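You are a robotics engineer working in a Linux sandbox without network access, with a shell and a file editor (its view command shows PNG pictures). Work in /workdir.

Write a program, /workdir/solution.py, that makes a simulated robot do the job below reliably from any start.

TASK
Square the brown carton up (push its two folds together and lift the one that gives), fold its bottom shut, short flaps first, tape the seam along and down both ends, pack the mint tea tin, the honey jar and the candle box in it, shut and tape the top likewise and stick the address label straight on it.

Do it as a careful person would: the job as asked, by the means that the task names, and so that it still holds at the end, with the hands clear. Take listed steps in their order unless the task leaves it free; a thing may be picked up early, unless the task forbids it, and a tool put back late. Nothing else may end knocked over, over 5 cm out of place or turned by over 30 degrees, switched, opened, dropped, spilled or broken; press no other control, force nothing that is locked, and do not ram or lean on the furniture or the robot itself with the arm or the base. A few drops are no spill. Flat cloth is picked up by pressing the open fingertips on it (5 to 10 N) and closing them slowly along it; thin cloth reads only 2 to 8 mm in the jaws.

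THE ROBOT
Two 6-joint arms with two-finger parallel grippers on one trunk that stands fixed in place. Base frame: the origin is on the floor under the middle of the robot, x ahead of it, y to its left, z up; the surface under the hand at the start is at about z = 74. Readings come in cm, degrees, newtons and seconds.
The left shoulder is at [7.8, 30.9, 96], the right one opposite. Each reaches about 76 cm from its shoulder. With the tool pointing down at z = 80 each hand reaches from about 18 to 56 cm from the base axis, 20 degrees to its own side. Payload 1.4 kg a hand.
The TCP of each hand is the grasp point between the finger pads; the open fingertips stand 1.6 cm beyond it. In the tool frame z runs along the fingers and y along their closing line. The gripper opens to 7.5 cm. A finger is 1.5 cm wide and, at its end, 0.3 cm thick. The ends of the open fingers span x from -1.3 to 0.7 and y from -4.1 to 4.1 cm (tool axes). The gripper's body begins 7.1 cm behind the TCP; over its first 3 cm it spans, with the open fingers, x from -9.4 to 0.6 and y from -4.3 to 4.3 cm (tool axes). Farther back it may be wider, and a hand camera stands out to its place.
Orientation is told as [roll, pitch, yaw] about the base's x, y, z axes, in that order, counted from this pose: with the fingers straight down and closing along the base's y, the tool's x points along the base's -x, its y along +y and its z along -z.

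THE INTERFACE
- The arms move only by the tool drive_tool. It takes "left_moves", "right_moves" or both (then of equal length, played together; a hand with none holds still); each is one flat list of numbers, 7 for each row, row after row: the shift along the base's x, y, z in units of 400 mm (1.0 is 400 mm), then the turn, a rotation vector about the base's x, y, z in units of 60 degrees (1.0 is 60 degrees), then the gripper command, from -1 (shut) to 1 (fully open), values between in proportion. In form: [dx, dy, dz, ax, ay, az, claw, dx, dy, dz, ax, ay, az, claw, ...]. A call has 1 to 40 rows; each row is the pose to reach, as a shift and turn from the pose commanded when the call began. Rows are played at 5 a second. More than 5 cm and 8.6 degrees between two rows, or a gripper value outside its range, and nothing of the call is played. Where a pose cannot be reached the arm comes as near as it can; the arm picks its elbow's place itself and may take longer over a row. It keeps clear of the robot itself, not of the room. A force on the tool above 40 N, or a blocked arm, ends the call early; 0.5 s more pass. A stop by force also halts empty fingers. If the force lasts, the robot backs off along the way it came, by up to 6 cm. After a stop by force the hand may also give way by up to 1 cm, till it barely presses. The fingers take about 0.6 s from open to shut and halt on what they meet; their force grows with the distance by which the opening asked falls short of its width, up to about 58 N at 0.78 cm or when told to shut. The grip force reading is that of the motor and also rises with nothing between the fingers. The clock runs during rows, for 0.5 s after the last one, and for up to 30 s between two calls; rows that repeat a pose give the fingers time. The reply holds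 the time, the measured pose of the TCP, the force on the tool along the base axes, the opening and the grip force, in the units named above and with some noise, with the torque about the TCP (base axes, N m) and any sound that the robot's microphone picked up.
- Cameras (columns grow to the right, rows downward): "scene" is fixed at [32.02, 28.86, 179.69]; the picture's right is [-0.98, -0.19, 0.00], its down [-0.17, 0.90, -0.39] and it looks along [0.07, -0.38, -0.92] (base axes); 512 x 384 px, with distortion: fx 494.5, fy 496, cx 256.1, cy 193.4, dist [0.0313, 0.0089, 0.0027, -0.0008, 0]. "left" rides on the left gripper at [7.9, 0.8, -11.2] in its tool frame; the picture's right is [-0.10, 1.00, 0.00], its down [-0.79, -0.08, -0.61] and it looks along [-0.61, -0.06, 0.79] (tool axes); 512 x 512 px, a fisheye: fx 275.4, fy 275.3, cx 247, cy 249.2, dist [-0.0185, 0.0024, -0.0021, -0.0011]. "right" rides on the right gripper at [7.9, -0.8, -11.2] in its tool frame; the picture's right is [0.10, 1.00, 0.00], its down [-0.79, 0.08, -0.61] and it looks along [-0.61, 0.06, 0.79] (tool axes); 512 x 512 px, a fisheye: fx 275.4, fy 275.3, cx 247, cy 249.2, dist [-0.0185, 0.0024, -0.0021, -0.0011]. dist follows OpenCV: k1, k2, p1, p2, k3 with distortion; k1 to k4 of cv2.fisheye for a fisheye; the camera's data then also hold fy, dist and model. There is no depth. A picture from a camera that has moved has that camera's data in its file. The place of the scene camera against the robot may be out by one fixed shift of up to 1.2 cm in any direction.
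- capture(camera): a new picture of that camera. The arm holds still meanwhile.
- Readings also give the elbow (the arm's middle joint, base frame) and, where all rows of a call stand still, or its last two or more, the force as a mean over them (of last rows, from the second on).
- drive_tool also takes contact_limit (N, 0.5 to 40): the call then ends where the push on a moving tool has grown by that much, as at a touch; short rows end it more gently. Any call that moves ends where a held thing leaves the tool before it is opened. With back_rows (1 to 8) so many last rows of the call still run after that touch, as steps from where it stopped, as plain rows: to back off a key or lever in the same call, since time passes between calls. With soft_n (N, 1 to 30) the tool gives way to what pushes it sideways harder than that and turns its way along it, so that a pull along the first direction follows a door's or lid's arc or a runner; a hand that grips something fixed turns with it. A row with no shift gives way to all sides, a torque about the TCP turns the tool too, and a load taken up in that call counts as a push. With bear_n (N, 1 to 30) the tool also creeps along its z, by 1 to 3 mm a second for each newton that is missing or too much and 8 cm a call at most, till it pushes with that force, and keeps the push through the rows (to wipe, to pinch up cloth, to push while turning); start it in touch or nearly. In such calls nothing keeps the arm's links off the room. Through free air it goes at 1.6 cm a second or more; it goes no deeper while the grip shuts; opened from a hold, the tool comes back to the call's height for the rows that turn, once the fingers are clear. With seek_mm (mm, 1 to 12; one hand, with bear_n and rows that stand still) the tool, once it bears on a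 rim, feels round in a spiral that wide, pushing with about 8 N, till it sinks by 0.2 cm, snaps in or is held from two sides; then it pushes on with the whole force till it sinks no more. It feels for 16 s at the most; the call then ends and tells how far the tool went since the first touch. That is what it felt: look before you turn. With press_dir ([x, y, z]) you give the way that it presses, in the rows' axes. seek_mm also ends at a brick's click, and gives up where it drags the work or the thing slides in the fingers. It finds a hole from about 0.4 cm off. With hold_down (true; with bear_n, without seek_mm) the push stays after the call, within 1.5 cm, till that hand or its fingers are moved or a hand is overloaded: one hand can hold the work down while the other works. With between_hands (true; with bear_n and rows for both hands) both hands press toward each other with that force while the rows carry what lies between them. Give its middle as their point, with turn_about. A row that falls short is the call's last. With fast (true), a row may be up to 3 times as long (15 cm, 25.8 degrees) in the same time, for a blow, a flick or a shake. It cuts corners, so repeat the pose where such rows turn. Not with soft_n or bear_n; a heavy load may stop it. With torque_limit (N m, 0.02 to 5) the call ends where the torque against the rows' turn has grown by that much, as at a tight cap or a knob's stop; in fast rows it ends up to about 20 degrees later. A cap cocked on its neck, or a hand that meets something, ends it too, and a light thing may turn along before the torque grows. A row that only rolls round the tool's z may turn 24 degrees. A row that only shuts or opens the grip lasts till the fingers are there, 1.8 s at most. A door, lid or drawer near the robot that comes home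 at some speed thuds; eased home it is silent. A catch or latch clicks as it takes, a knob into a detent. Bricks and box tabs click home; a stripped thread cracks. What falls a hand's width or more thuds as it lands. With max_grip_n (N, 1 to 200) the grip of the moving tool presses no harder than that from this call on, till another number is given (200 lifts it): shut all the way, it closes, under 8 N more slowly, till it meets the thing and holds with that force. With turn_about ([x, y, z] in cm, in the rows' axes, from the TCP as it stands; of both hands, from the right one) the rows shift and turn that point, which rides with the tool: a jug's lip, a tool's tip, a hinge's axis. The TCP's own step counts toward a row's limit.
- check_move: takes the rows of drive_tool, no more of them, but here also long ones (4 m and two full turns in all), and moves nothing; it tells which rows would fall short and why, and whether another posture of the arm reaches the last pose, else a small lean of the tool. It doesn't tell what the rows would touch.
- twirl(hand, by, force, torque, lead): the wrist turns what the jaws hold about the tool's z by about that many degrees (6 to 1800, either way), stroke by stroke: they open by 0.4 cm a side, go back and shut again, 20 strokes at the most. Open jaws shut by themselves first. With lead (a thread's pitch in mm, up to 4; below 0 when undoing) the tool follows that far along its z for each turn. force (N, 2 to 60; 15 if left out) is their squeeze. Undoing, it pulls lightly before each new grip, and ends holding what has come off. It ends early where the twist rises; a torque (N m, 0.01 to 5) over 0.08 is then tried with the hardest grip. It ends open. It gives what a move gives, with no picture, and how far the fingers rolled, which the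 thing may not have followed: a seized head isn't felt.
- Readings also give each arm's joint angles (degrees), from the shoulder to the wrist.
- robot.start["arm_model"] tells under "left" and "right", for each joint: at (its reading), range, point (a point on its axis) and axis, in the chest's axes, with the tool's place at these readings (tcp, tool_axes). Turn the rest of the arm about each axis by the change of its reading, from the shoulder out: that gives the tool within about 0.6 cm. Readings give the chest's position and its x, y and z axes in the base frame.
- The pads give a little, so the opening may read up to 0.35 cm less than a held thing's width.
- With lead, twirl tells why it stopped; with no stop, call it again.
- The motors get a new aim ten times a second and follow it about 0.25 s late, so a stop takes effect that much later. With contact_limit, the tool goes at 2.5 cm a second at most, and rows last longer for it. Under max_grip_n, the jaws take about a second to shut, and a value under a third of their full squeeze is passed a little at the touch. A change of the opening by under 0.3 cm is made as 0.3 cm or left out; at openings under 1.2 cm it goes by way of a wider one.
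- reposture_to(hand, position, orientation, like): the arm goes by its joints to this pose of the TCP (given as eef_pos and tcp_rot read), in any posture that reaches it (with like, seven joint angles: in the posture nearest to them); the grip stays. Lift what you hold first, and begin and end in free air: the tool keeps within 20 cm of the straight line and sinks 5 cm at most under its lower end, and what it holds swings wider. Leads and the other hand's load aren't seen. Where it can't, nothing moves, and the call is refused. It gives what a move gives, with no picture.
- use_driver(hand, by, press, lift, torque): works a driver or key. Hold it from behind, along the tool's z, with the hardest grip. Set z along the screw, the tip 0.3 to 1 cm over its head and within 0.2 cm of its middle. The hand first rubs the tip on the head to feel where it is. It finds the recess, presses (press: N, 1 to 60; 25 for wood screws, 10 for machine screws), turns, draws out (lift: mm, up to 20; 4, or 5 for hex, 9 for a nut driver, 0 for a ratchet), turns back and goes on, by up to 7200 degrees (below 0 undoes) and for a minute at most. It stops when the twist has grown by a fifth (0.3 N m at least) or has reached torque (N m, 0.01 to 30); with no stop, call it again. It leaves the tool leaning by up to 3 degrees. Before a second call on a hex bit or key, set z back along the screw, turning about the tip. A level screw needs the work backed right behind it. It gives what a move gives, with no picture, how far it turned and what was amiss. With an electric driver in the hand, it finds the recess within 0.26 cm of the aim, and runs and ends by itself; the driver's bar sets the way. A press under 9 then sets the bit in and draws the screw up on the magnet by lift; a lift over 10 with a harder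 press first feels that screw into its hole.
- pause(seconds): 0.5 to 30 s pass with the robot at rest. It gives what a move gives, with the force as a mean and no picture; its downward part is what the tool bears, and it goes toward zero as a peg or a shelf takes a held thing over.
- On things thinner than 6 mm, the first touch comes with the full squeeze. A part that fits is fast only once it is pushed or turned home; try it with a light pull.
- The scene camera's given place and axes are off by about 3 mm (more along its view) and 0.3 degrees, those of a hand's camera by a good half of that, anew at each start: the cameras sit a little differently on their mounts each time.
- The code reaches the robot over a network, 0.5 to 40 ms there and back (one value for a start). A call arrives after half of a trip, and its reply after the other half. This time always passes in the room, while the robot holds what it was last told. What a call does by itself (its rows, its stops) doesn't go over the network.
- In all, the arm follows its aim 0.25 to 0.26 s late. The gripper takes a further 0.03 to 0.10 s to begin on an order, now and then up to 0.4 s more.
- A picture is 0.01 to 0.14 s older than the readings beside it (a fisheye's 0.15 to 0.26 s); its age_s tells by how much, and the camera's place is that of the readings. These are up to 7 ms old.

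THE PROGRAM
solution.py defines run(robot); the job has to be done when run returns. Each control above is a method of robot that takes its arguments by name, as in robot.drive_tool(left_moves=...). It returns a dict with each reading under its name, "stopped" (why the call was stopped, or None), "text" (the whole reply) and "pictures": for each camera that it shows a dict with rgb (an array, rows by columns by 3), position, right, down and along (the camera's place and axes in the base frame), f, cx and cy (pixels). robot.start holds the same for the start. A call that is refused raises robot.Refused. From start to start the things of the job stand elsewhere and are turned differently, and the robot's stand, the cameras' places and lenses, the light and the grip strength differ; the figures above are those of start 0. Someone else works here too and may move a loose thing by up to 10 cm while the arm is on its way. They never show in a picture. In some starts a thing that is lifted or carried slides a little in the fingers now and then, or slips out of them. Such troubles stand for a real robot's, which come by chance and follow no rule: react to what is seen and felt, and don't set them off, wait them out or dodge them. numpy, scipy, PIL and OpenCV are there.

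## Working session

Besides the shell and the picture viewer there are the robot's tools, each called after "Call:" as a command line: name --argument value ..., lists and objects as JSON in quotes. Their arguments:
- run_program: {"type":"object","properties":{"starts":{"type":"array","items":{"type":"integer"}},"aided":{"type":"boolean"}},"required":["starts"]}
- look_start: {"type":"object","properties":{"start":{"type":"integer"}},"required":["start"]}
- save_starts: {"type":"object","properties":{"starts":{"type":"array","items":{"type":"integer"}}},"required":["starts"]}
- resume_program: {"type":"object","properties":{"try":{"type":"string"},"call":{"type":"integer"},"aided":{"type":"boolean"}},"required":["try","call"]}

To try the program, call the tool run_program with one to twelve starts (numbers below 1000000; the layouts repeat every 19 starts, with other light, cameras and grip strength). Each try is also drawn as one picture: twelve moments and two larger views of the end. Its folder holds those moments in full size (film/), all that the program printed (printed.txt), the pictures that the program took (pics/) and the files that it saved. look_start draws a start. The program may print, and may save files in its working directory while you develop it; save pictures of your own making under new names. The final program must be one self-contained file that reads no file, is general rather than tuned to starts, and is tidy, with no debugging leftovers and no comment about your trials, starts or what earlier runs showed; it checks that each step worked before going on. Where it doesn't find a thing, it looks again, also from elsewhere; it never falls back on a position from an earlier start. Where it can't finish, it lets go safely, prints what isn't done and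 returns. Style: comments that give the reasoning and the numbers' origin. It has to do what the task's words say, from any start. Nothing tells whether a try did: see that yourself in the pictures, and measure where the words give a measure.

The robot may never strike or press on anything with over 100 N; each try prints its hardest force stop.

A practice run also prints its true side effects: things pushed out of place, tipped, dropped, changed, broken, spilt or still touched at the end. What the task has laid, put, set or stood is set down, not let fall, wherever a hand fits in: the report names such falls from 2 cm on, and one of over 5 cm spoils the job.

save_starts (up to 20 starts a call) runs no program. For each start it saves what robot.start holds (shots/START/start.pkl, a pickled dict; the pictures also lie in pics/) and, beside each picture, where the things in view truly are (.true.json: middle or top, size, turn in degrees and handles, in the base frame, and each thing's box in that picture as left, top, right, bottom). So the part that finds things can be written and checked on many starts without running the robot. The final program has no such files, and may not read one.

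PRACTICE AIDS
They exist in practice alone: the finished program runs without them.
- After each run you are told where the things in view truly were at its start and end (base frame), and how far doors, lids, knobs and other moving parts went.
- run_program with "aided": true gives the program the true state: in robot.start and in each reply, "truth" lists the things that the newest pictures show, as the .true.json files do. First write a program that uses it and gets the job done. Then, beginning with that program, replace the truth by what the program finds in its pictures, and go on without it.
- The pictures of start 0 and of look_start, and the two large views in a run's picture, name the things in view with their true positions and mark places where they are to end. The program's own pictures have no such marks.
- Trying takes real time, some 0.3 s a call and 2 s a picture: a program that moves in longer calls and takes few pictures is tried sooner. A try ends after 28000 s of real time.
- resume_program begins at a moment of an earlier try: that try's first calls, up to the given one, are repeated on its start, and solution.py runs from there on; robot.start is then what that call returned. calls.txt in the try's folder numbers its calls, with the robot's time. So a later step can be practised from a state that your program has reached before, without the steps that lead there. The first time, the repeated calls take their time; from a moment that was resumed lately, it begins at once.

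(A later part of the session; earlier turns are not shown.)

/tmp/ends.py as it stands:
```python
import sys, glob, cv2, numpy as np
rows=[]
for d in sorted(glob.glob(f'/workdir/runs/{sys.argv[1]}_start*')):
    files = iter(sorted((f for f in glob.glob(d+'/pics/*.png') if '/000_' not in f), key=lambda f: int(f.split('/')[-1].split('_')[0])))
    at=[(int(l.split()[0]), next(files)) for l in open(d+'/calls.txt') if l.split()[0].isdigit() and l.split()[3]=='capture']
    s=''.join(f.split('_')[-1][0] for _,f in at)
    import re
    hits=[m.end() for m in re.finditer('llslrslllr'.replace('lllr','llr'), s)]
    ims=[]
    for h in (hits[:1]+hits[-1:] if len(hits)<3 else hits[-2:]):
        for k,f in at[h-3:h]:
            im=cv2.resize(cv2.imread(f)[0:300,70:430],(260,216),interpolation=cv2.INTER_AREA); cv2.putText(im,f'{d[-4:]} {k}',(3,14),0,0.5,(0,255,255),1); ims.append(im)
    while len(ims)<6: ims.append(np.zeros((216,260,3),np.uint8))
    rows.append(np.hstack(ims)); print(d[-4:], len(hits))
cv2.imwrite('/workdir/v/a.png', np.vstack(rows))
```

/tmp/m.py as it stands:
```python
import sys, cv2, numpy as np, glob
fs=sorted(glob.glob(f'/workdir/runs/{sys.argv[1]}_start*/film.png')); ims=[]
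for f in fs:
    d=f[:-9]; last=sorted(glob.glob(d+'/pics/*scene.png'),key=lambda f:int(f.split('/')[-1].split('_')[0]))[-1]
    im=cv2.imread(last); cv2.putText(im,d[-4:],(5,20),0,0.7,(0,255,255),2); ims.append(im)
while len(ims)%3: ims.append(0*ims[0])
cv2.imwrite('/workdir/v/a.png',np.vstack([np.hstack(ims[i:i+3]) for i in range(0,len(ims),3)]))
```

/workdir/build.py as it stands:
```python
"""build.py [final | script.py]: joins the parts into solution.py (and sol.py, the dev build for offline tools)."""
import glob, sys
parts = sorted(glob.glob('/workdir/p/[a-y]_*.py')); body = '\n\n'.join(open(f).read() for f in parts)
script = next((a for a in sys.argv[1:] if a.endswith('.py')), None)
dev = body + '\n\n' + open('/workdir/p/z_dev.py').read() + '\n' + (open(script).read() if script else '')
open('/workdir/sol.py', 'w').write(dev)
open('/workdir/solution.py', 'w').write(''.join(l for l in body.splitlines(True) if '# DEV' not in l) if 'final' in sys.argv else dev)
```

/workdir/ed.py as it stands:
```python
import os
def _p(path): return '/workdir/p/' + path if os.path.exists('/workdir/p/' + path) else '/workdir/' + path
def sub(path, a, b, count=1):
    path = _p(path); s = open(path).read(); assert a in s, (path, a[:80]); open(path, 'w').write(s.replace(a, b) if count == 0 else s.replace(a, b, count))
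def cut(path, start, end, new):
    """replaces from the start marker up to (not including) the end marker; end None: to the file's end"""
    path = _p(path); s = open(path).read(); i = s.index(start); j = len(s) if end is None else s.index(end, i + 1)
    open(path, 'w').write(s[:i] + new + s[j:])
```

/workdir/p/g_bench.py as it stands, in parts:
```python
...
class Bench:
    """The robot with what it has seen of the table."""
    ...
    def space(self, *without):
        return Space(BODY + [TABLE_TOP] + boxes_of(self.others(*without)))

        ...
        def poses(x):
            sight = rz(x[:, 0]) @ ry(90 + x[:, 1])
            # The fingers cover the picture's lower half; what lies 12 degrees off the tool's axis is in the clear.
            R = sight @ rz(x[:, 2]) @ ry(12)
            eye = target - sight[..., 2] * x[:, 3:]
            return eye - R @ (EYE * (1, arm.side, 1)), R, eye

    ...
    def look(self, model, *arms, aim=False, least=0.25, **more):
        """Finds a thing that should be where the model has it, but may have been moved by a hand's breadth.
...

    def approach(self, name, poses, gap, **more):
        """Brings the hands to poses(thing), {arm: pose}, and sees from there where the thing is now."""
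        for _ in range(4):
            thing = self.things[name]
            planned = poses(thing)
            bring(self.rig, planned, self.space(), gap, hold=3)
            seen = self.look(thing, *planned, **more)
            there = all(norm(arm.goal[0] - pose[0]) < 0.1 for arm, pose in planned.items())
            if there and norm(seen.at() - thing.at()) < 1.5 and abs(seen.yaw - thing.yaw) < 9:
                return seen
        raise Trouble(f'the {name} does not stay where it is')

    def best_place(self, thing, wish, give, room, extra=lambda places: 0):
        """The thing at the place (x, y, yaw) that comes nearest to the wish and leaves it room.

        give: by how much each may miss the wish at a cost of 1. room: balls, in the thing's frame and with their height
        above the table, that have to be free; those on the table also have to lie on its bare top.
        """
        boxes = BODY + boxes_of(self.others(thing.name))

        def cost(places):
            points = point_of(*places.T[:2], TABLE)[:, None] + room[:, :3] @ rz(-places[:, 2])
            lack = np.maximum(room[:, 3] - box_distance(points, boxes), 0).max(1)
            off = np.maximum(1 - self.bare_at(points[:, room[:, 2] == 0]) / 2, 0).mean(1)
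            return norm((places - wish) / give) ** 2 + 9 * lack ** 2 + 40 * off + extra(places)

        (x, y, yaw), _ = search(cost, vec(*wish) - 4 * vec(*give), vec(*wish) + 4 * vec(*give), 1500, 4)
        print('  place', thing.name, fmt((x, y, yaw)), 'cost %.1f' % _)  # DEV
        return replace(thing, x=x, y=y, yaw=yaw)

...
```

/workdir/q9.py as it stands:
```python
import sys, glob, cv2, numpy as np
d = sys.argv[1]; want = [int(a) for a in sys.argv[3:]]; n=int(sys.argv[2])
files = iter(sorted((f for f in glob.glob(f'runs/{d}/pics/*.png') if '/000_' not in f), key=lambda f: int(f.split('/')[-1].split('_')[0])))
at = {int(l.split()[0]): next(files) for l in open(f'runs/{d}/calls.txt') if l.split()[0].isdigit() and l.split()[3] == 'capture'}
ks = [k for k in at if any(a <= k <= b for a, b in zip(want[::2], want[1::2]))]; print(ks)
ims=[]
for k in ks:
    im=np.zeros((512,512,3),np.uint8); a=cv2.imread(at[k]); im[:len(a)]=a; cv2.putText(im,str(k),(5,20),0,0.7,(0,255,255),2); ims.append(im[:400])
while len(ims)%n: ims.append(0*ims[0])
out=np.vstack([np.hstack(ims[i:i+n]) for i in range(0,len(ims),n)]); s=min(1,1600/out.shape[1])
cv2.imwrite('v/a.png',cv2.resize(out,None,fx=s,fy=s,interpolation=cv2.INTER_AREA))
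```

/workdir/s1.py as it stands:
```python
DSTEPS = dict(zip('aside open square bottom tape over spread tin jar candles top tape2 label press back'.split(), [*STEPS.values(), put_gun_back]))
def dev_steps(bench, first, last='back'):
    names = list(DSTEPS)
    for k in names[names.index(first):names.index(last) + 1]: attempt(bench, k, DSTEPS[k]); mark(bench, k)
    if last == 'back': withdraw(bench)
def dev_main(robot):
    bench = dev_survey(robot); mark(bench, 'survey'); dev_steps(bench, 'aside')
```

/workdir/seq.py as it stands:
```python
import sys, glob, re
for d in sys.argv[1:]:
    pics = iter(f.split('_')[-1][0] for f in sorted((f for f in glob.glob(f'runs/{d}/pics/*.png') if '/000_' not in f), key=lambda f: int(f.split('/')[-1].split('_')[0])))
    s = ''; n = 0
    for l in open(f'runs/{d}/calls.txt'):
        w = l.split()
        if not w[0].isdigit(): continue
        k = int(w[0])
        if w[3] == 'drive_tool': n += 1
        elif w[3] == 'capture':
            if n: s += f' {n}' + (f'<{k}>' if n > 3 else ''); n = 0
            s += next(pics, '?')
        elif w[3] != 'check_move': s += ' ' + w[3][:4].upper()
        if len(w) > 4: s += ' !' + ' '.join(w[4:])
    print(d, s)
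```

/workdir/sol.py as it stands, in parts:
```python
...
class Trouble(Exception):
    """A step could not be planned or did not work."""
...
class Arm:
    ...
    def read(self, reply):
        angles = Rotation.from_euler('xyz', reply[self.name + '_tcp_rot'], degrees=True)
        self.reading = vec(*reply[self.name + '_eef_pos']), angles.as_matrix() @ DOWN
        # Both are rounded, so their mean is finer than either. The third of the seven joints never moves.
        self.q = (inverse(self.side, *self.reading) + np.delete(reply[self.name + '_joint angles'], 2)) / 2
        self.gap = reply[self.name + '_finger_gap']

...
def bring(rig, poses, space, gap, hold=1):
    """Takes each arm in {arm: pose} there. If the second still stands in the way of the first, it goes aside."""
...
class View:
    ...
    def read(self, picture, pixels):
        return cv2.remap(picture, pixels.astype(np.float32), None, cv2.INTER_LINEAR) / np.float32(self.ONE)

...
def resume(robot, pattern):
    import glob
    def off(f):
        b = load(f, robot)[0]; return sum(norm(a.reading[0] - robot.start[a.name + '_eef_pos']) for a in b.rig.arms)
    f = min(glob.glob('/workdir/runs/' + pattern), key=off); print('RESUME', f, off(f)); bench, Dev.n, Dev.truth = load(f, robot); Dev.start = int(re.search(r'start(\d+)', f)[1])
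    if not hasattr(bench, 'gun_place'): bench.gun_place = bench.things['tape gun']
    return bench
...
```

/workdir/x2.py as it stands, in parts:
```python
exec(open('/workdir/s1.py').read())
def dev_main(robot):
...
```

```bash
cd /workdir && python3 /tmp/m.py 152 && cp v/a.png v/b.png && python3 /tmp/ends.py 152 && python3 seq.py 152_start4045 152_start4046 152_start4048 152_start4050 | sed 's/ 2s 1l.* 2l 1l 2r 1r 2rs 1[0-9]<1[0-9][0-9]>/ /' | fold -w 220
```

```text
4044 2
4045 2
4046 2
4047 2
4048 2
4049 2
4050 2
4051 2
4052 2
152_start4045  rs 3rls PAUS 17<202>l 1rs 3ls 10<235>l 1rs 2lrs PAUS 16<280>l 1rs PAUS 39<364>l 1rs 3ls 32<441>ls PAUS 28<500>l 1rs 2lrs 15<542>l 1rs 3rs 8<571>lls 4<582>l 58<699>rs 5<711>l 1l 1r 3rs 12<750>l 1rs 3rs 10<7
83>l 1rs PAUS 23<835>r 1ls PAUS 23<887>l 1rs 2ls 10<918>ls 7<934>ls 2rs 11<964>rs 7<980>rs 3ls 10<1010>l 1rs 3rs 11<1045>l 1rs 1l 1l 1r 1r 2rs 11<1090>rs 7<1106>rs 1l 1rs PAUS 45<1206>rs 27<1262>ls PAUS 29<1323>l 1rs 2lr
s 15<1365>l 1rs 3rs 10<1398>lls 6<1413>l 58<1530>rs 4<1540>l 1l 1r 1l 1rs 2ls 2ls 17<1600>ls 3rs 8<1626>rs 2rs 15<1664>rs
152_start4046  rs 3rls PAUS 17<198>l 1rs 3rs 9<229>l 1rs 3lrs PAUS 17<278>l 1rs PAUS 41<366>l 1rs 3ls 29<437>ls PAUS 29<498>l 1rs 3rs 9<529>lls 4<540>l 55<651>rs 5<663>l 1rs 2l 1l 1r 2r 1r 1r 1rs 2rs 15<730>rs 2lrs 14<76
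7>l 1rs 3rs 10<800>lls 6<815>l 52<920>rs 5<932>l 1l 1r 3rs 15<977>l 1rs 3rs 9<1008>l 1rs PAUS 25<1064>r 1ls PAUS 19<1108>l 1rs 2ls 10<1139>l 1rs 1l 1l 1r 1r 3ls 11<1186>ls 7<1202>ls 2ls 9<1228>ls 5<1240>ls 3ls 9<1268>l 1
rs 2rs 8<1295>rs 5<1307>rs 1l 1rs PAUS 42<1401>rs 27<1457>ls PAUS 31<1522>l 1rs 2lrs 11<1556>l 1rs 2rs 8<1583>lls 6<1598>l 55<1709>rs 4<1719>l 1l 1r 1l 1rs 2ls 2ls 17<1779>ls 3rs 8<1805>rs 1rs 13<1837>rs
152_start4048  rs 4<166>rls PAUS 17<204>l 1rs 3ls 10<237>l 1rs 2lrs 5<259>l 1rs 2lrs PAUS 17<306>l 1rs PAUS 42<396>l 1rs 4<409>ls 33<477>ls PAUS 29<538>l 1rs 3rs 10<571>lls 4<582>l 59<701>rs 4<711>l 1l 1r 2lrs 13<751>l 1
rs 5<766>rs 16<800>l 1rs 3rs 10<833>l 1rs PAUS 24<887>r 1ls PAUS 20<933>l 1rs 2ls 11<966>ls 7<982>ls 2rs 12<1014>l 1rs 1l 1l 1r 1r 3ls 13<1065>ls 2rs 9<1091>rs 7<1107>rs 3ls 9<1135>l 1rs 2rs 11<1168>rs 7<1184>rs 1l 1rs P
AUS 44<1282>rs 29<1342>ls PAUS 30<1405>l 1rs 3lrs 12<1443>l 1rs 2rs 10<1474>lls 6<1489>l 59<1608>rs 4<1618>l 1l 1r 1l 1rs 2ls 2ls 15<1674>ls 3rs 8<1700>rs 1rs 15<1736>rs
152_start4050  rs 3rls PAUS 17<202>l 1rs 3rs 10<235>l 1rs 3lrs PAUS 17<284>l 1rs PAUS 40<370>l 1rs 3ls 32<447>ls PAUS 29<508>l 1rs 3rs 10<541>lls 4<552>l 57<667>rs 4<677>l 1l 1r 3rs 15<722>l 1rs 3rs 10<755>l 1rs 23<806>l
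 1rs 3ls 10<839>l 1rs PAUS 24<893>l 1rs 2rs 1rs 1rs 1rs 1rs 1rs 4<932>l 1rs 1l 1l 1r 1r 3rs 1rs 1rs 1rs 1rs 4<981>l 1rs 1l 1l 1r 1r 2rs 1rs 1rs 11<1034>rs 7<1050>rs 2rs 11<1080>rs 6<1094>rs 2ls 11<1124>ls 5<1136>ls 1l 1r
s PAUS 45<1236>rs 26<1290>ls PAUS 31<1355>l 1rs 2lrs 12<1391>l 1rs 3rs 12<1428>l 1rs 2l 1l 1r 2r 1r 1r 1rs 2rs 13<1491>rs 3rs 8<1517>lls 6<1532>l 53<1639>rs 4<1649>l 1l 1r 1l 1rs 2ls 2ls 14<1703>ls 3rs 8<1729>rs 1rs 11<1
757>r 1r 1r 1rs 2rs 13<1800>rs
```

View /workdir/v/b.png

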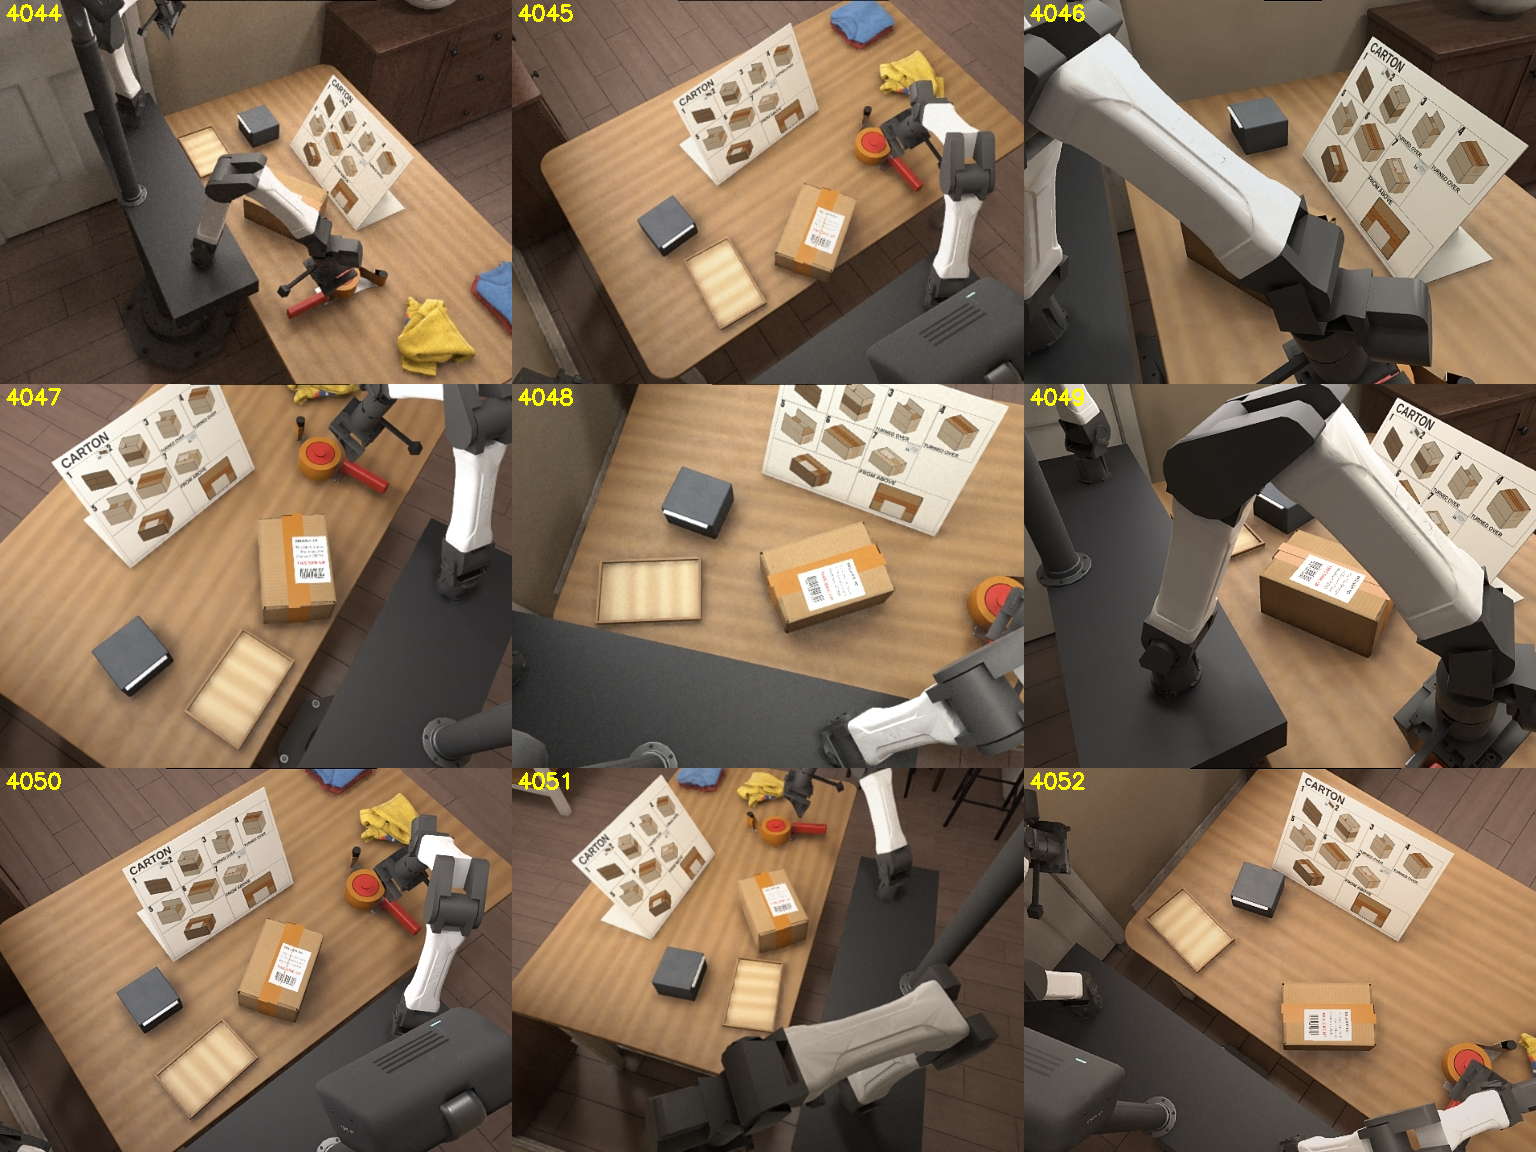

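View /workdir/v/a.png

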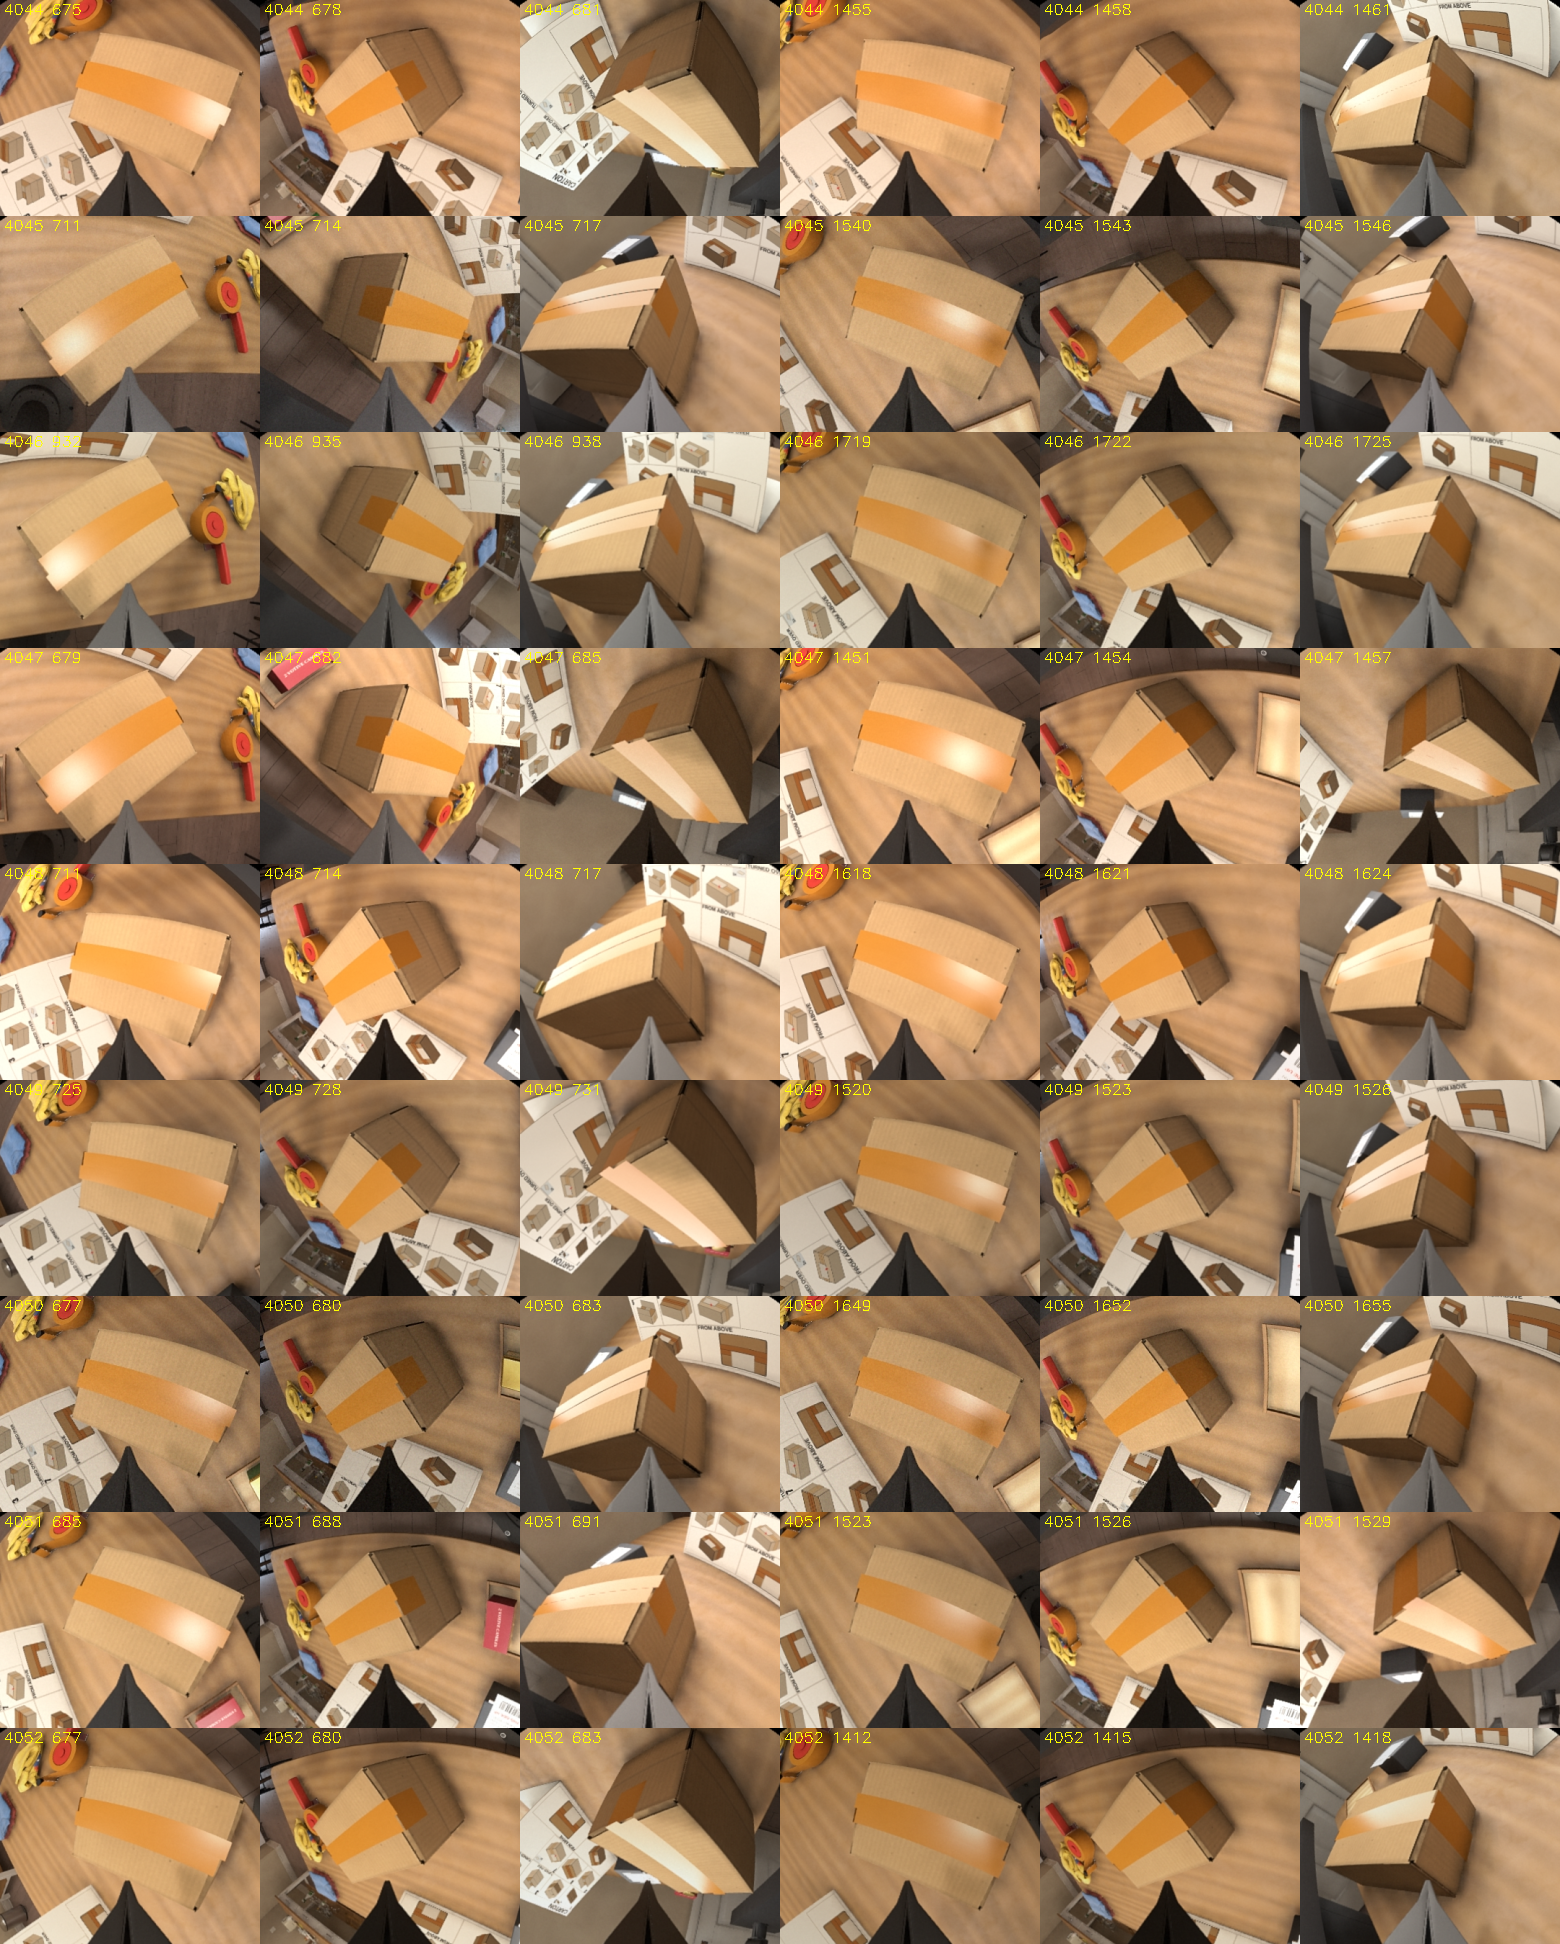

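```bash
cd /workdir && cat > /tmp/goods.py <<'EOF'
import sys, glob, cv2, numpy as np
ims=[]
for d in sorted(f for r in sys.argv[1:] for f in glob.glob(f'/workdir/runs/{r}_start*')):
    files = iter(sorted((f for f in glob.glob(d+'/pics/*.png') if '/000_' not in f), key=lambda f: int(f.split('/')[-1].split('_')[0])))
    ev=[]
    for l in open(d+'/calls.txt'):
        w=l.split()
        if w[0].isdigit() and w[3]=='capture': f=next(files); ev.append((f.split('_')[-1][0], int(w[0]), f))
        elif w[0].isdigit() and w[3]=='pause': ev.append(('P', int(w[0]), None))
    s=''.join(e[0] for e in ev); i=s.index('lrsPrs')
    im=cv2.resize(cv2.imread(ev[i][2])[0:300,70:430],(312,260),interpolation=cv2.INTER_AREA); cv2.putText(im,f'{d[-4:]} {ev[i][1]}',(3,14),0,0.5,(0,255,255),1); ims.append(im)
while len(ims)%5: ims.append(0*ims[0])
cv2.imwrite('/workdir/v/b.png', np.vstack([np.hstack(ims[i:i+5]) for i in range(0,len(ims),5)]))
EOF
python3 /tmp/goods.py 151 152; python3 q9.py 152_start4050 6 900 924 954 972 1000 1012; sed -n 1,192p p/l_pack.py
```

```text
[902, 903, 906, 907, 910, 911, 914, 915, 918, 919, 922, 923, 955, 956, 959, 960, 963, 964, 967, 968, 971, 972, 1002, 1003, 1006, 1007, 1010, 1011]
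# ---------------------------------------------------------------- packing

GOODS = (TIN, JAR, CANDLES)
TRAY_FLOOR, CARTON_FLOOR = 0.6, 0.75      # above the table
# For each good: its size, the turn after which it looks the same, and the ranges of u and v for its middle in the carton.
# All stand crosswise. The right end stays free, so that the flap there can be bent in far enough to stay down.
PACKING = {TIN.name: ((5, 5, 6.8), 90, (-7.6, -7), (2.8, 4)), JAR.name: ((5, 5, 6.4), 1, (-7.5, -6.2), (-4, -2.8)),
           CANDLES.name: ((9, 4.6, 5), 180, (-0.8, 0.8), (-4, 4))}


def packing_place(bench, arm):
    """A hand can reach straight down only near its shoulder. The flaps are spread, but must leave it a way to the goods."""
    room = [rectangle(0, 0, 0, LENGTH, WIDTH, 4), rectangle(0, 0, 8, LENGTH + 6, WIDTH + 6, 4)]
    return bench.best_place(bench.carton, (37, -13 if arm is bench.left else -22, -56), (1.5, 2, 4), balls(np.vstack(room)[:, 0], 3),
                            lambda places: 2 * np.maximum(norm(places[:, :2] - shoulder(arm.side)[:2]) - 54, 0) ** 2)


def plan_packing(bench, arm, carton, good):
    """A cost, the grip in the good's frame, and the tool's pose and the good's place as it is set down in the carton."""
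    size, period, u_range, v_range = PACKING[good.name]
    size, gap, space = vec(*size), size[1] + 1, bench.space(good.name, 'carton').plus(carton.boxes())
    shell = grid([-1, 0, 1], [-1, 0, 1], [0.3, 0.65, 1]) * size * (0.5, 0.5, 1) * ((0.8, 0.8, 1) if period == 1 else 1)

    def poses(x):
        """x: the grip's turn, lean, depth and offset; the good's turn in the carton, its two tilts and its place."""
        turn, lean, depth, offset, final, tilt_u, tilt_v, u, v = x.T
        G = rz(np.round(turn / period) * period) @ ry(lean) @ DOWN
        g = point_of(offset, 0, size[2] - depth) - G @ TIP
        final = 90 + np.round((final - 90) / period) * period
        R = carton.R @ rx(tilt_u) @ ry(tilt_v) @ rz(final)
        foot = carton.at() + point_of(u, v, 0) @ carton.R.T
        foot[:, 2] = TABLE + CARTON_FLOOR - (grid([-1, 1], [-1, 1], [0]) * size / 2 @ R.transpose(0, 2, 1))[..., 2].min(1)
        return (g, G), (foot, R), final

    def cost(x):
        (g, G), (foot, R), _ = poses(x)
        points = foot[:, None] + shell @ R.transpose(0, 2, 1)
        total = (x[:, 1] / 50) ** 2 + 2 * (2.2 - x[:, 2]) + (x[:, 3] / 2) ** 2 + (x[:, 5] ** 2 + x[:, 6] ** 2) / 100
        u, v, _ = ((points - carton.at()) @ carton.R).T
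        total += 9 * np.maximum(np.maximum(u - 3.3, abs(v) + 0.5 - WIDTH / 2).max(0), 0) ** 2 + 99 * (abs(v).max(0) > WIDTH / 2)
        take, leave = (good.at(0, 0, TRAY_FLOOR) + g @ good.R.T, good.R @ G), (foot + apply(R, g), R @ G)
        total += sum(strain(arm.solve(*pose)[1]) for pose in (take, raised(take, 7), leave, raised(leave, 4))) / 2
        best = np.argsort(total)[:300]
        total[best] += 9 * np.maximum(1.2 - box_distance(points[best], space.things).min(1), 0) ** 2 - 999
        for pose, wider in (leave, 0), (raised(leave, 3), 0), (take, 1), (raised(take, 3.5), 1), (raised(take, 7.5), 1):
            total = posture_cost(arm, *pose, gap + wider, space, total, room=1.5, keep=200)
        return total + 999

    slack = (size[0] - 5) / 2
    x, least = search(cost, (-180, -45, 1.3, -slack, -180, -15, -15, u_range[0], v_range[0]),
                      (180, 45, 2.2, slack, 180, 15, 15, u_range[1], v_range[1]), 8000, 6)
    cost(x[None]); print('  pack', good.name, arm.name, x, '%.0f' % least)  # DEV
    (g, G), (foot, R), final = poses(x[None])
    place = replace(good, x=foot[0, 0], y=foot[0, 1], yaw=carton.yaw + final[0], z=TABLE + CARTON_FLOOR - TRAY_FLOOR)
    return least, (g[0] + TRAY_FLOOR * Z, G[0]), (foot[0] + R[0] @ g[0], R[0] @ G[0]), place


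def way_out(bench, arm, pose, up, gap, name):
    """Poses from a set-down to above the flaps. The higher the hand is, the more it may swing. up: of the good, in the tool frame."""
    stages, space = [], bench.space(name).beside(bench.rig.other(arm))
    for height in range(3, 19, 3):
        swing = RANDOM.random((400, 1)) * ((height - 3) / 15) ** 0.7
        rotations = turned(RANDOM.normal(0, 30, (400, 3)) * swing) @ pose[1]
        positions = pose[0] + Z * height + RANDOM.normal(0, (4, 4, 0), (400, 3)) * swing
        stages.append((positions, rotations, 10 * (1 - (rotations @ up)[:, 2]), space))
    return thread(arm, stages, gap, 6, 200)[0]


def take_good(bench, arm, name, grip):
    size = vec(*PACKING[name][0])
    filling = grid(np.linspace(-1, 1, int(size[0] / 2)), [-1, 1], [0, 0.5, 1]) * (size - 2) * (0.5, 0.5, 1) + (1 + TRAY_FLOOR) * Z
    park(bench.rig, bench.rig.other(arm), bench.space())
    pick_up(bench, arm, name, grip, (size[1] + 2, size[1] - 0.05), 20, balls(filling, 1.15), (2, filling.mean(0)))


def resting(good, tip, floor):
    """The good as it stands (tip 0) or lies (90) on a floor that high above the table, with its middle over the same point."""
    R, model = rz(good.yaw) @ ry(tip), good if good.name != JAR.name else LYING_JAR if tip else JAR
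    x, y, z = vec(*good.at(*good.middle)[:2], TABLE + floor + abs(R[2]) @ PACKING[good.name][0] / 2) - R @ good.middle
    return replace(model, x=x, y=y, z=z, yaw=good.yaw, tip=tip)


def find_again(bench, name):
    """Looks for a good that may have slipped out of the fingers, and may then lie any way round."""
    good, others = bench.things[name], bench.others(name)
    for far, distance in ((15, 32), (30, 42)):
        views = [View(bench.view(arm, good.at(), bench.space(), Z + 0.5 * way, distance), bench.rig)
                 for arm in bench.rig.arms for way in (arm.side * X, arm.side * Y)]
        fits = [locate(views, resting(good, tip, TRAY_FLOOR), far, 180, others, z=0.6) for tip in (0, 90)]
        scores = [score + colour_score(views, replace(found, x=vec(found.x)))[0] for found, score in fits]
        report_fits(bench, fits, scores)  # DEV
        if max(scores) > 0.42:
            found = fits[np.argmax(scores)][0]
            on_table = box_distance(vec(*found.at(*found.middle)[:2], TABLE), boxes_of(others)) > 1
            # It lies no lower than the floor that it is on, but may lie higher on the tray's rim.
            return bench.note(replace(found, z=max(found.z, resting(found, found.tip, 0 if on_table else TRAY_FLOOR).z)))
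    raise Trouble(f'the {name} is not to be seen')


def plan_righting(bench, arm, good):
    """A cost, the grip for a toppled good, and its next place on the tray: upright, or else lying so that it can be stood up.

    To turn it by a quarter, the hand has to lean one way as it grips, and the other way as it lets go.
    """
    space, gap = bench.space(good.name), PACKING[good.name][0][1] + 2
    grips = np.array([ry(lean - good.tip) @ rz(flip) @ DOWN for lean in range(-40, 71, 5) for flip in (0, 180)])
    spots = bench.things[TRAY.name].placed(grid([0, -6, 6], [0, -2.3, 2.3], [5]))      # clear of the tray's rim
    x, y, _ = spots[np.minimum(box_distance(spots, boxes_of(bench.others(good.name, TRAY.name))), 7).argmax()]
    places = [resting(replace(good, x=x, y=y, yaw=yaw, tip=0), tip, TRAY_FLOOR) for tip in (0, 90) for yaw in range(0, 360, 10)]

    def costs(place):
        pose = tip_at(place.at(*good.middle), place.R @ grips)
        return sum(posture_cost(arm, *raised(pose, by), gap, space, room=1.2) for by in (0, 3.5, 7.5))

    righted, only_moved = np.split(np.array([costs(place) for place in places]), 2)
    total = costs(good) + np.vstack([righted, only_moved + 15 + (only_moved + righted.min(0)).min(1, keepdims=True)])
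    i, j = np.unravel_index(total.argmin(), total.shape)
    print('  right', good.name, arm.name, 'tip', good.tip, '>', places[i].tip, 'yaw %.0f >' % good.yaw, places[i].yaw, 'lean', j // 2 * 5 - 40, j % 2, 'cost %.0f' % total[i, j])  # DEV
    return total[i, j], tip_at(good.middle, grips[j]), places[i]


def set_upright(bench, name):
    plan = []

    def grip(good):
        cost, *plan[:] = plan_righting(bench, arm, good)
        if cost > 60 + 50 * bench.failures:
            raise Trouble(f'no hand can get at the {name} where it has fallen')
        return plan[0]

    for _ in range(3):
        arm = min(bench.rig.arms, key=lambda arm: plan_righting(bench, arm, bench.things[name])[0])
        take_good(bench, arm, name, grip)
        if not set_down(bench, arm, plan[1]).tip:
            return
    raise Trouble(f'the {name} cannot be stood up again')


def put_in(bench, arm, name):
    rig, gap, plan = bench.rig, PACKING[name][0][1] + 1, []

    def grip(good):
        cost, *plan[:] = plan_packing(bench, arm, bench.carton, good)
        if cost > 45 + 30 * bench.failures:
            raise Trouble(f'the {arm.name} hand cannot set the {name} into the carton')
        return plan[0]

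    take_good(bench, arm, name, grip)
    (_, G), leave, place = plan
    way = way_out(bench, arm, leave, G[2], gap, name)
    travel(rig, arm, way[-1], bench.space(name), upright=G[2])
    rig.settle(arm)
    if not stands_at(bench.carton, bench.look(bench.carton, arm)):
        raise Trouble('the carton has been moved')
    rig.move(arm, *way[::-1], step=1.2)
    rig.settle(arm)
    rig.move(arm, leave, step=0.5, hold=2)
    arm.let_go()
    bench.note(place)
    rig.jaws(arm, gap)
    rig.move(arm, *way, step=1.5, hold=2)
    bench.look(place, arm, least=0.2)


def pack(bench, name):
    """Packs a good with the hand that has more room for it. From then on the good counts as part of the carton."""
    def bother(choice):
        return plan_packing(bench, *choice, bench.things[name])[0] + 8 * (choice[1] is not bench.carton)

    def inside(up_to):
        u, v, _ = ((bench.things[name].edges()[0] - bench.carton.at()) @ bench.carton.R).T
        return u.mean() > -LENGTH / 2 and abs(v.mean()) < WIDTH / 2 and u.max() < up_to

    # The right flap's edge comes down at u = 4.3, and can shove the candle box a little. The others have to leave room for that.
    limit = (4.3 if name == CANDLES.name else -1.3) + bench.failures / 2
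    if bench.failures:
        find_again(bench, name)
    # What has toppled in its place and cannot be got out again is left so.
    if bench.things[name].tip and (bench.failures < 3 or not inside(limit)):
        set_upright(bench, name)
    if not inside(limit):
        choices = [(arm, bench.carton) for arm in bench.rig.arms]
        if not inside(LENGTH / 2 + 1):
            choices += [(arm, packing_place(bench, arm)) for arm in bench.rig.arms]
        arm, place = min(choices, key=bother)
        stand_up(bench, place, 1)
        put_in(bench, arm, name)
    if not inside(limit):
        raise Trouble(f'the {name} is not in its place in the carton')
    carton = bench.carton
    filling = [((centre - carton.at()) @ carton.R, carton.R.T @ R, half) for centre, R, half in bench.things.pop(name).boxes()]
    bench.note(replace(carton, contents=(*carton.contents, *filling)))
```

View /workdir/v/b.png

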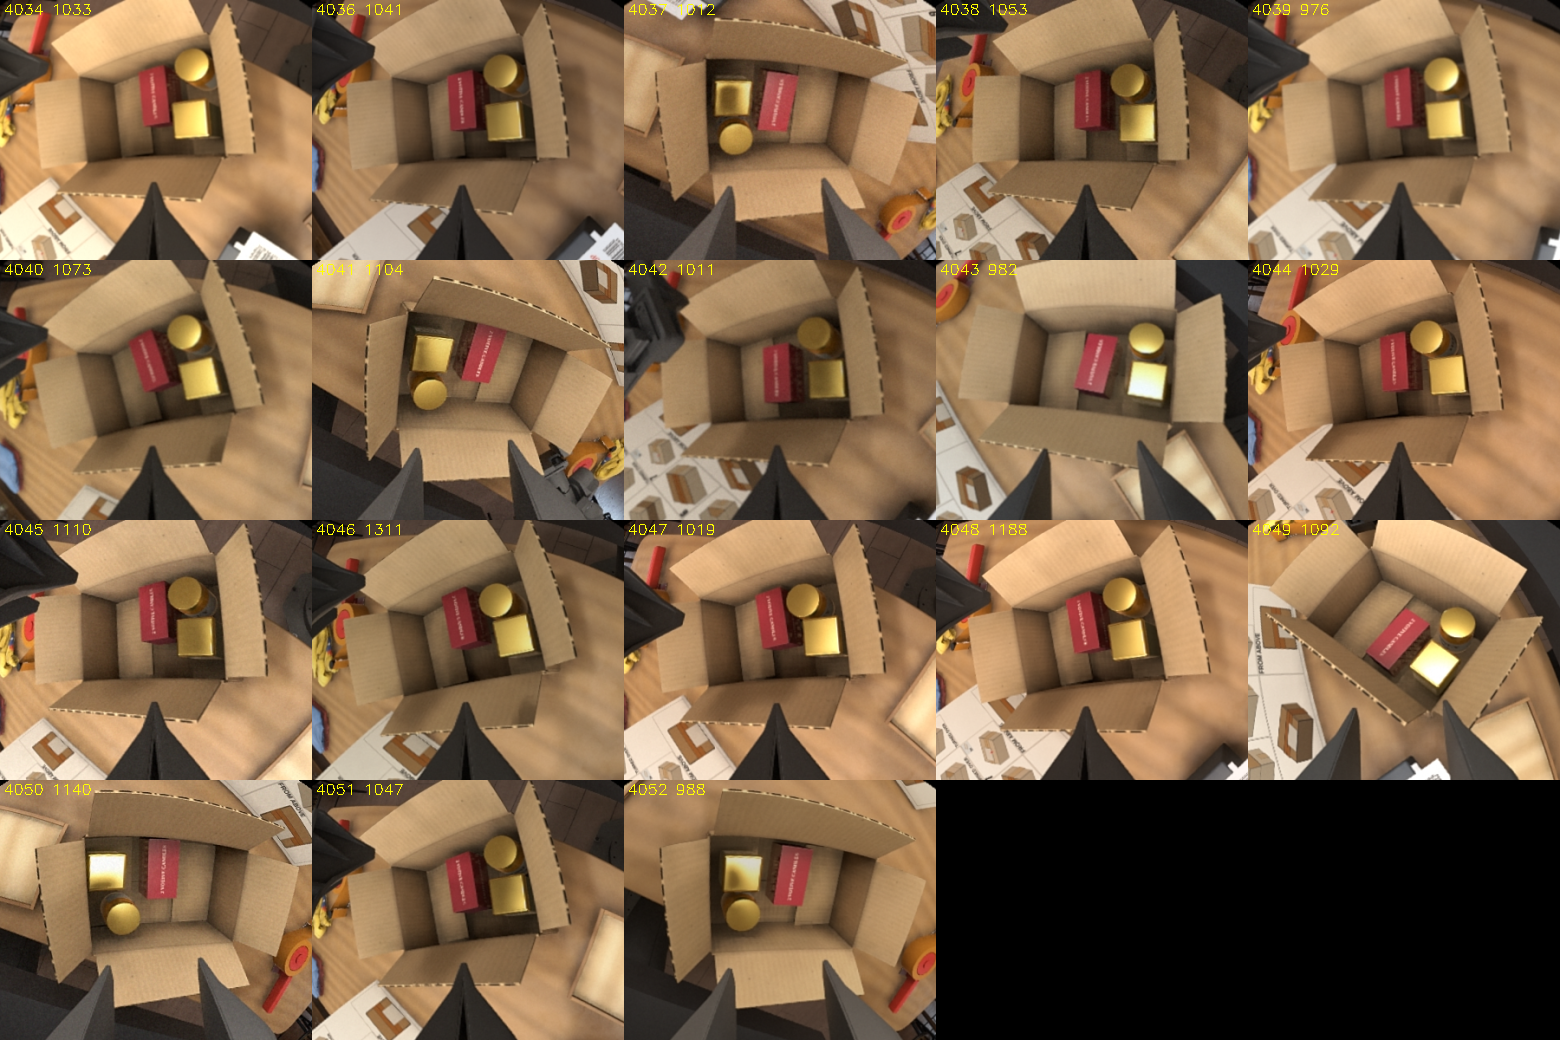

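View /workdir/v/a.png

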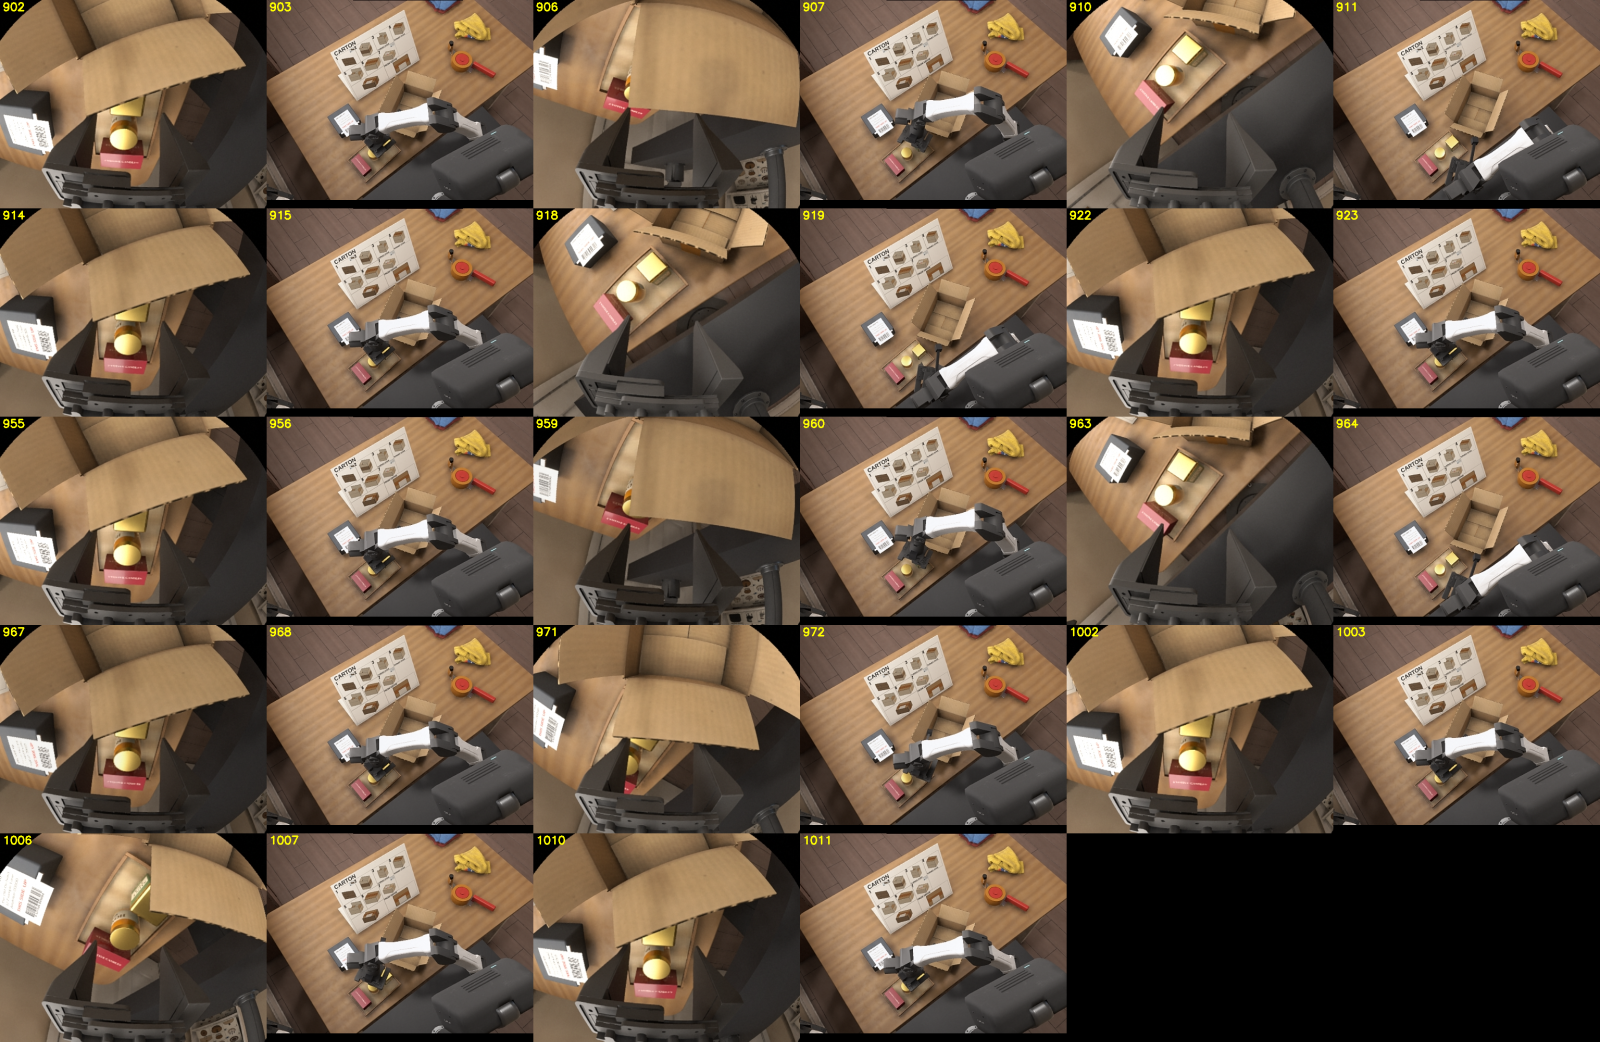

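```bash
cd /workdir && grep -n -A3 "\.approach(" p/*.py | cut -c1-170; cat > /tmp/e.py <<'EOF'
import sys; sys.path.insert(0, '/workdir')
from ed import *
sub('g_bench.py', """        for _ in range(4):
            thing = self.things[name]
            planned = poses(thing)
""", """        expected = self.things[name]
        for _ in range(3):
            thing = self.things[name]
            planned = poses(thing)
""")
sub('g_bench.py', """        raise Trouble(f'the {name} does not stay where it is')
""", """        # Where these looks don't agree, a flap may hide the thing from there, and a look from farther off has to do.
        seen = self.look(expected, *planned, aim=True, **more)
        bring(self.rig, poses(seen), self.space(), gap, hold=3)
        return seen
""")
EOF
python3 /tmp/e.py; cat > x3.py <<'EOF'
exec(open('/workdir/s1.py').read())
import textwrap
_src = open('/workdir/p/g_bench.py').read()
exec(textwrap.dedent(_src[_src.index('    def approach'):_src.index('    def best_place')]).replace('< 1.5', '< -1').replace('range(3)', 'range(1)'))
Bench.approach = approach
def dev_main(robot):
    bench = resume(robot, '150_start*/state_spread.pkl'); dev_steps(bench, 'tin', 'candles')
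EOF
python3 build.py x3.py; free -m | head -2
```

```text
p/h_gun.py:19:    thing = bench.approach(name, hover, gap=gaps[0])
p/h_gun.py-20-    g, G = plan
p/h_gun.py-21-    rig.move(arm, (thing.at(*g) + 3 * Z, thing.R @ G), step=1.5)
p/h_gun.py-22-    rig.settle(arm)
--
p/i_square.py:85:    bench.approach('carton', hover, gap=0)
p/i_square.py-86-    rig.follow({arm: [pose(arm, 0, out=1, up=1.5), pose(arm, 0, out=1, up=0.2), pose(arm, 0, out=1)] for arm in paths})
p/i_square.py-87-    if start == FLAT:
p/i_square.py-88-        # The fold is only 0.8 cm thick, so the right finger feels for the table. After a failure it stays lower.
--
p/i_square.py:169:        carton = bench.approach('carton', lambda carton: self.plan(carton, replace(carton, **farthest)), gap=4.5, skew=4)
p/i_square.py-170-        take_flaps(self.rig, lambda back: self.poses(carton, back))
p/i_square.py-171-
p/i_square.py-172-    def pose(self, arm, carton, x, back):
--
p/i_square.py:298:        start, making_up = bench.approach('carton', hover, gap), dict.fromkeys(rig.arms, NO_FORCE)
p/i_square.py-299-        end = replace(start, **aim)
p/i_square.py-300-        for arm in rig.arms:
p/i_square.py-301-            rig.settle(arm)
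--
p/i_square.py:354:    carton = bench.approach('carton', hover, gap=6)
p/i_square.py-355-    arm, x = plan
p/i_square.py-356-    take_flaps(rig, lambda back: {arm: pose(carton, x, 0, back)})
p/i_square.py-357-    bench.doubts = [carton] if carton.lying else []
--
p/i_square.py:403:    carton = bench.approach('carton', hover, gap=0)
p/i_square.py-404-    rig.move(arm, raised(press(carton, *plan, 0), 2))
p/i_square.py-405-    rig.settle(arm)
p/i_square.py-406-    # Once it lies, the open end counts as the upper one.
               total        used        free      shared  buff/cache   available
Mem:            3984         378        3612          13         235        3605
```

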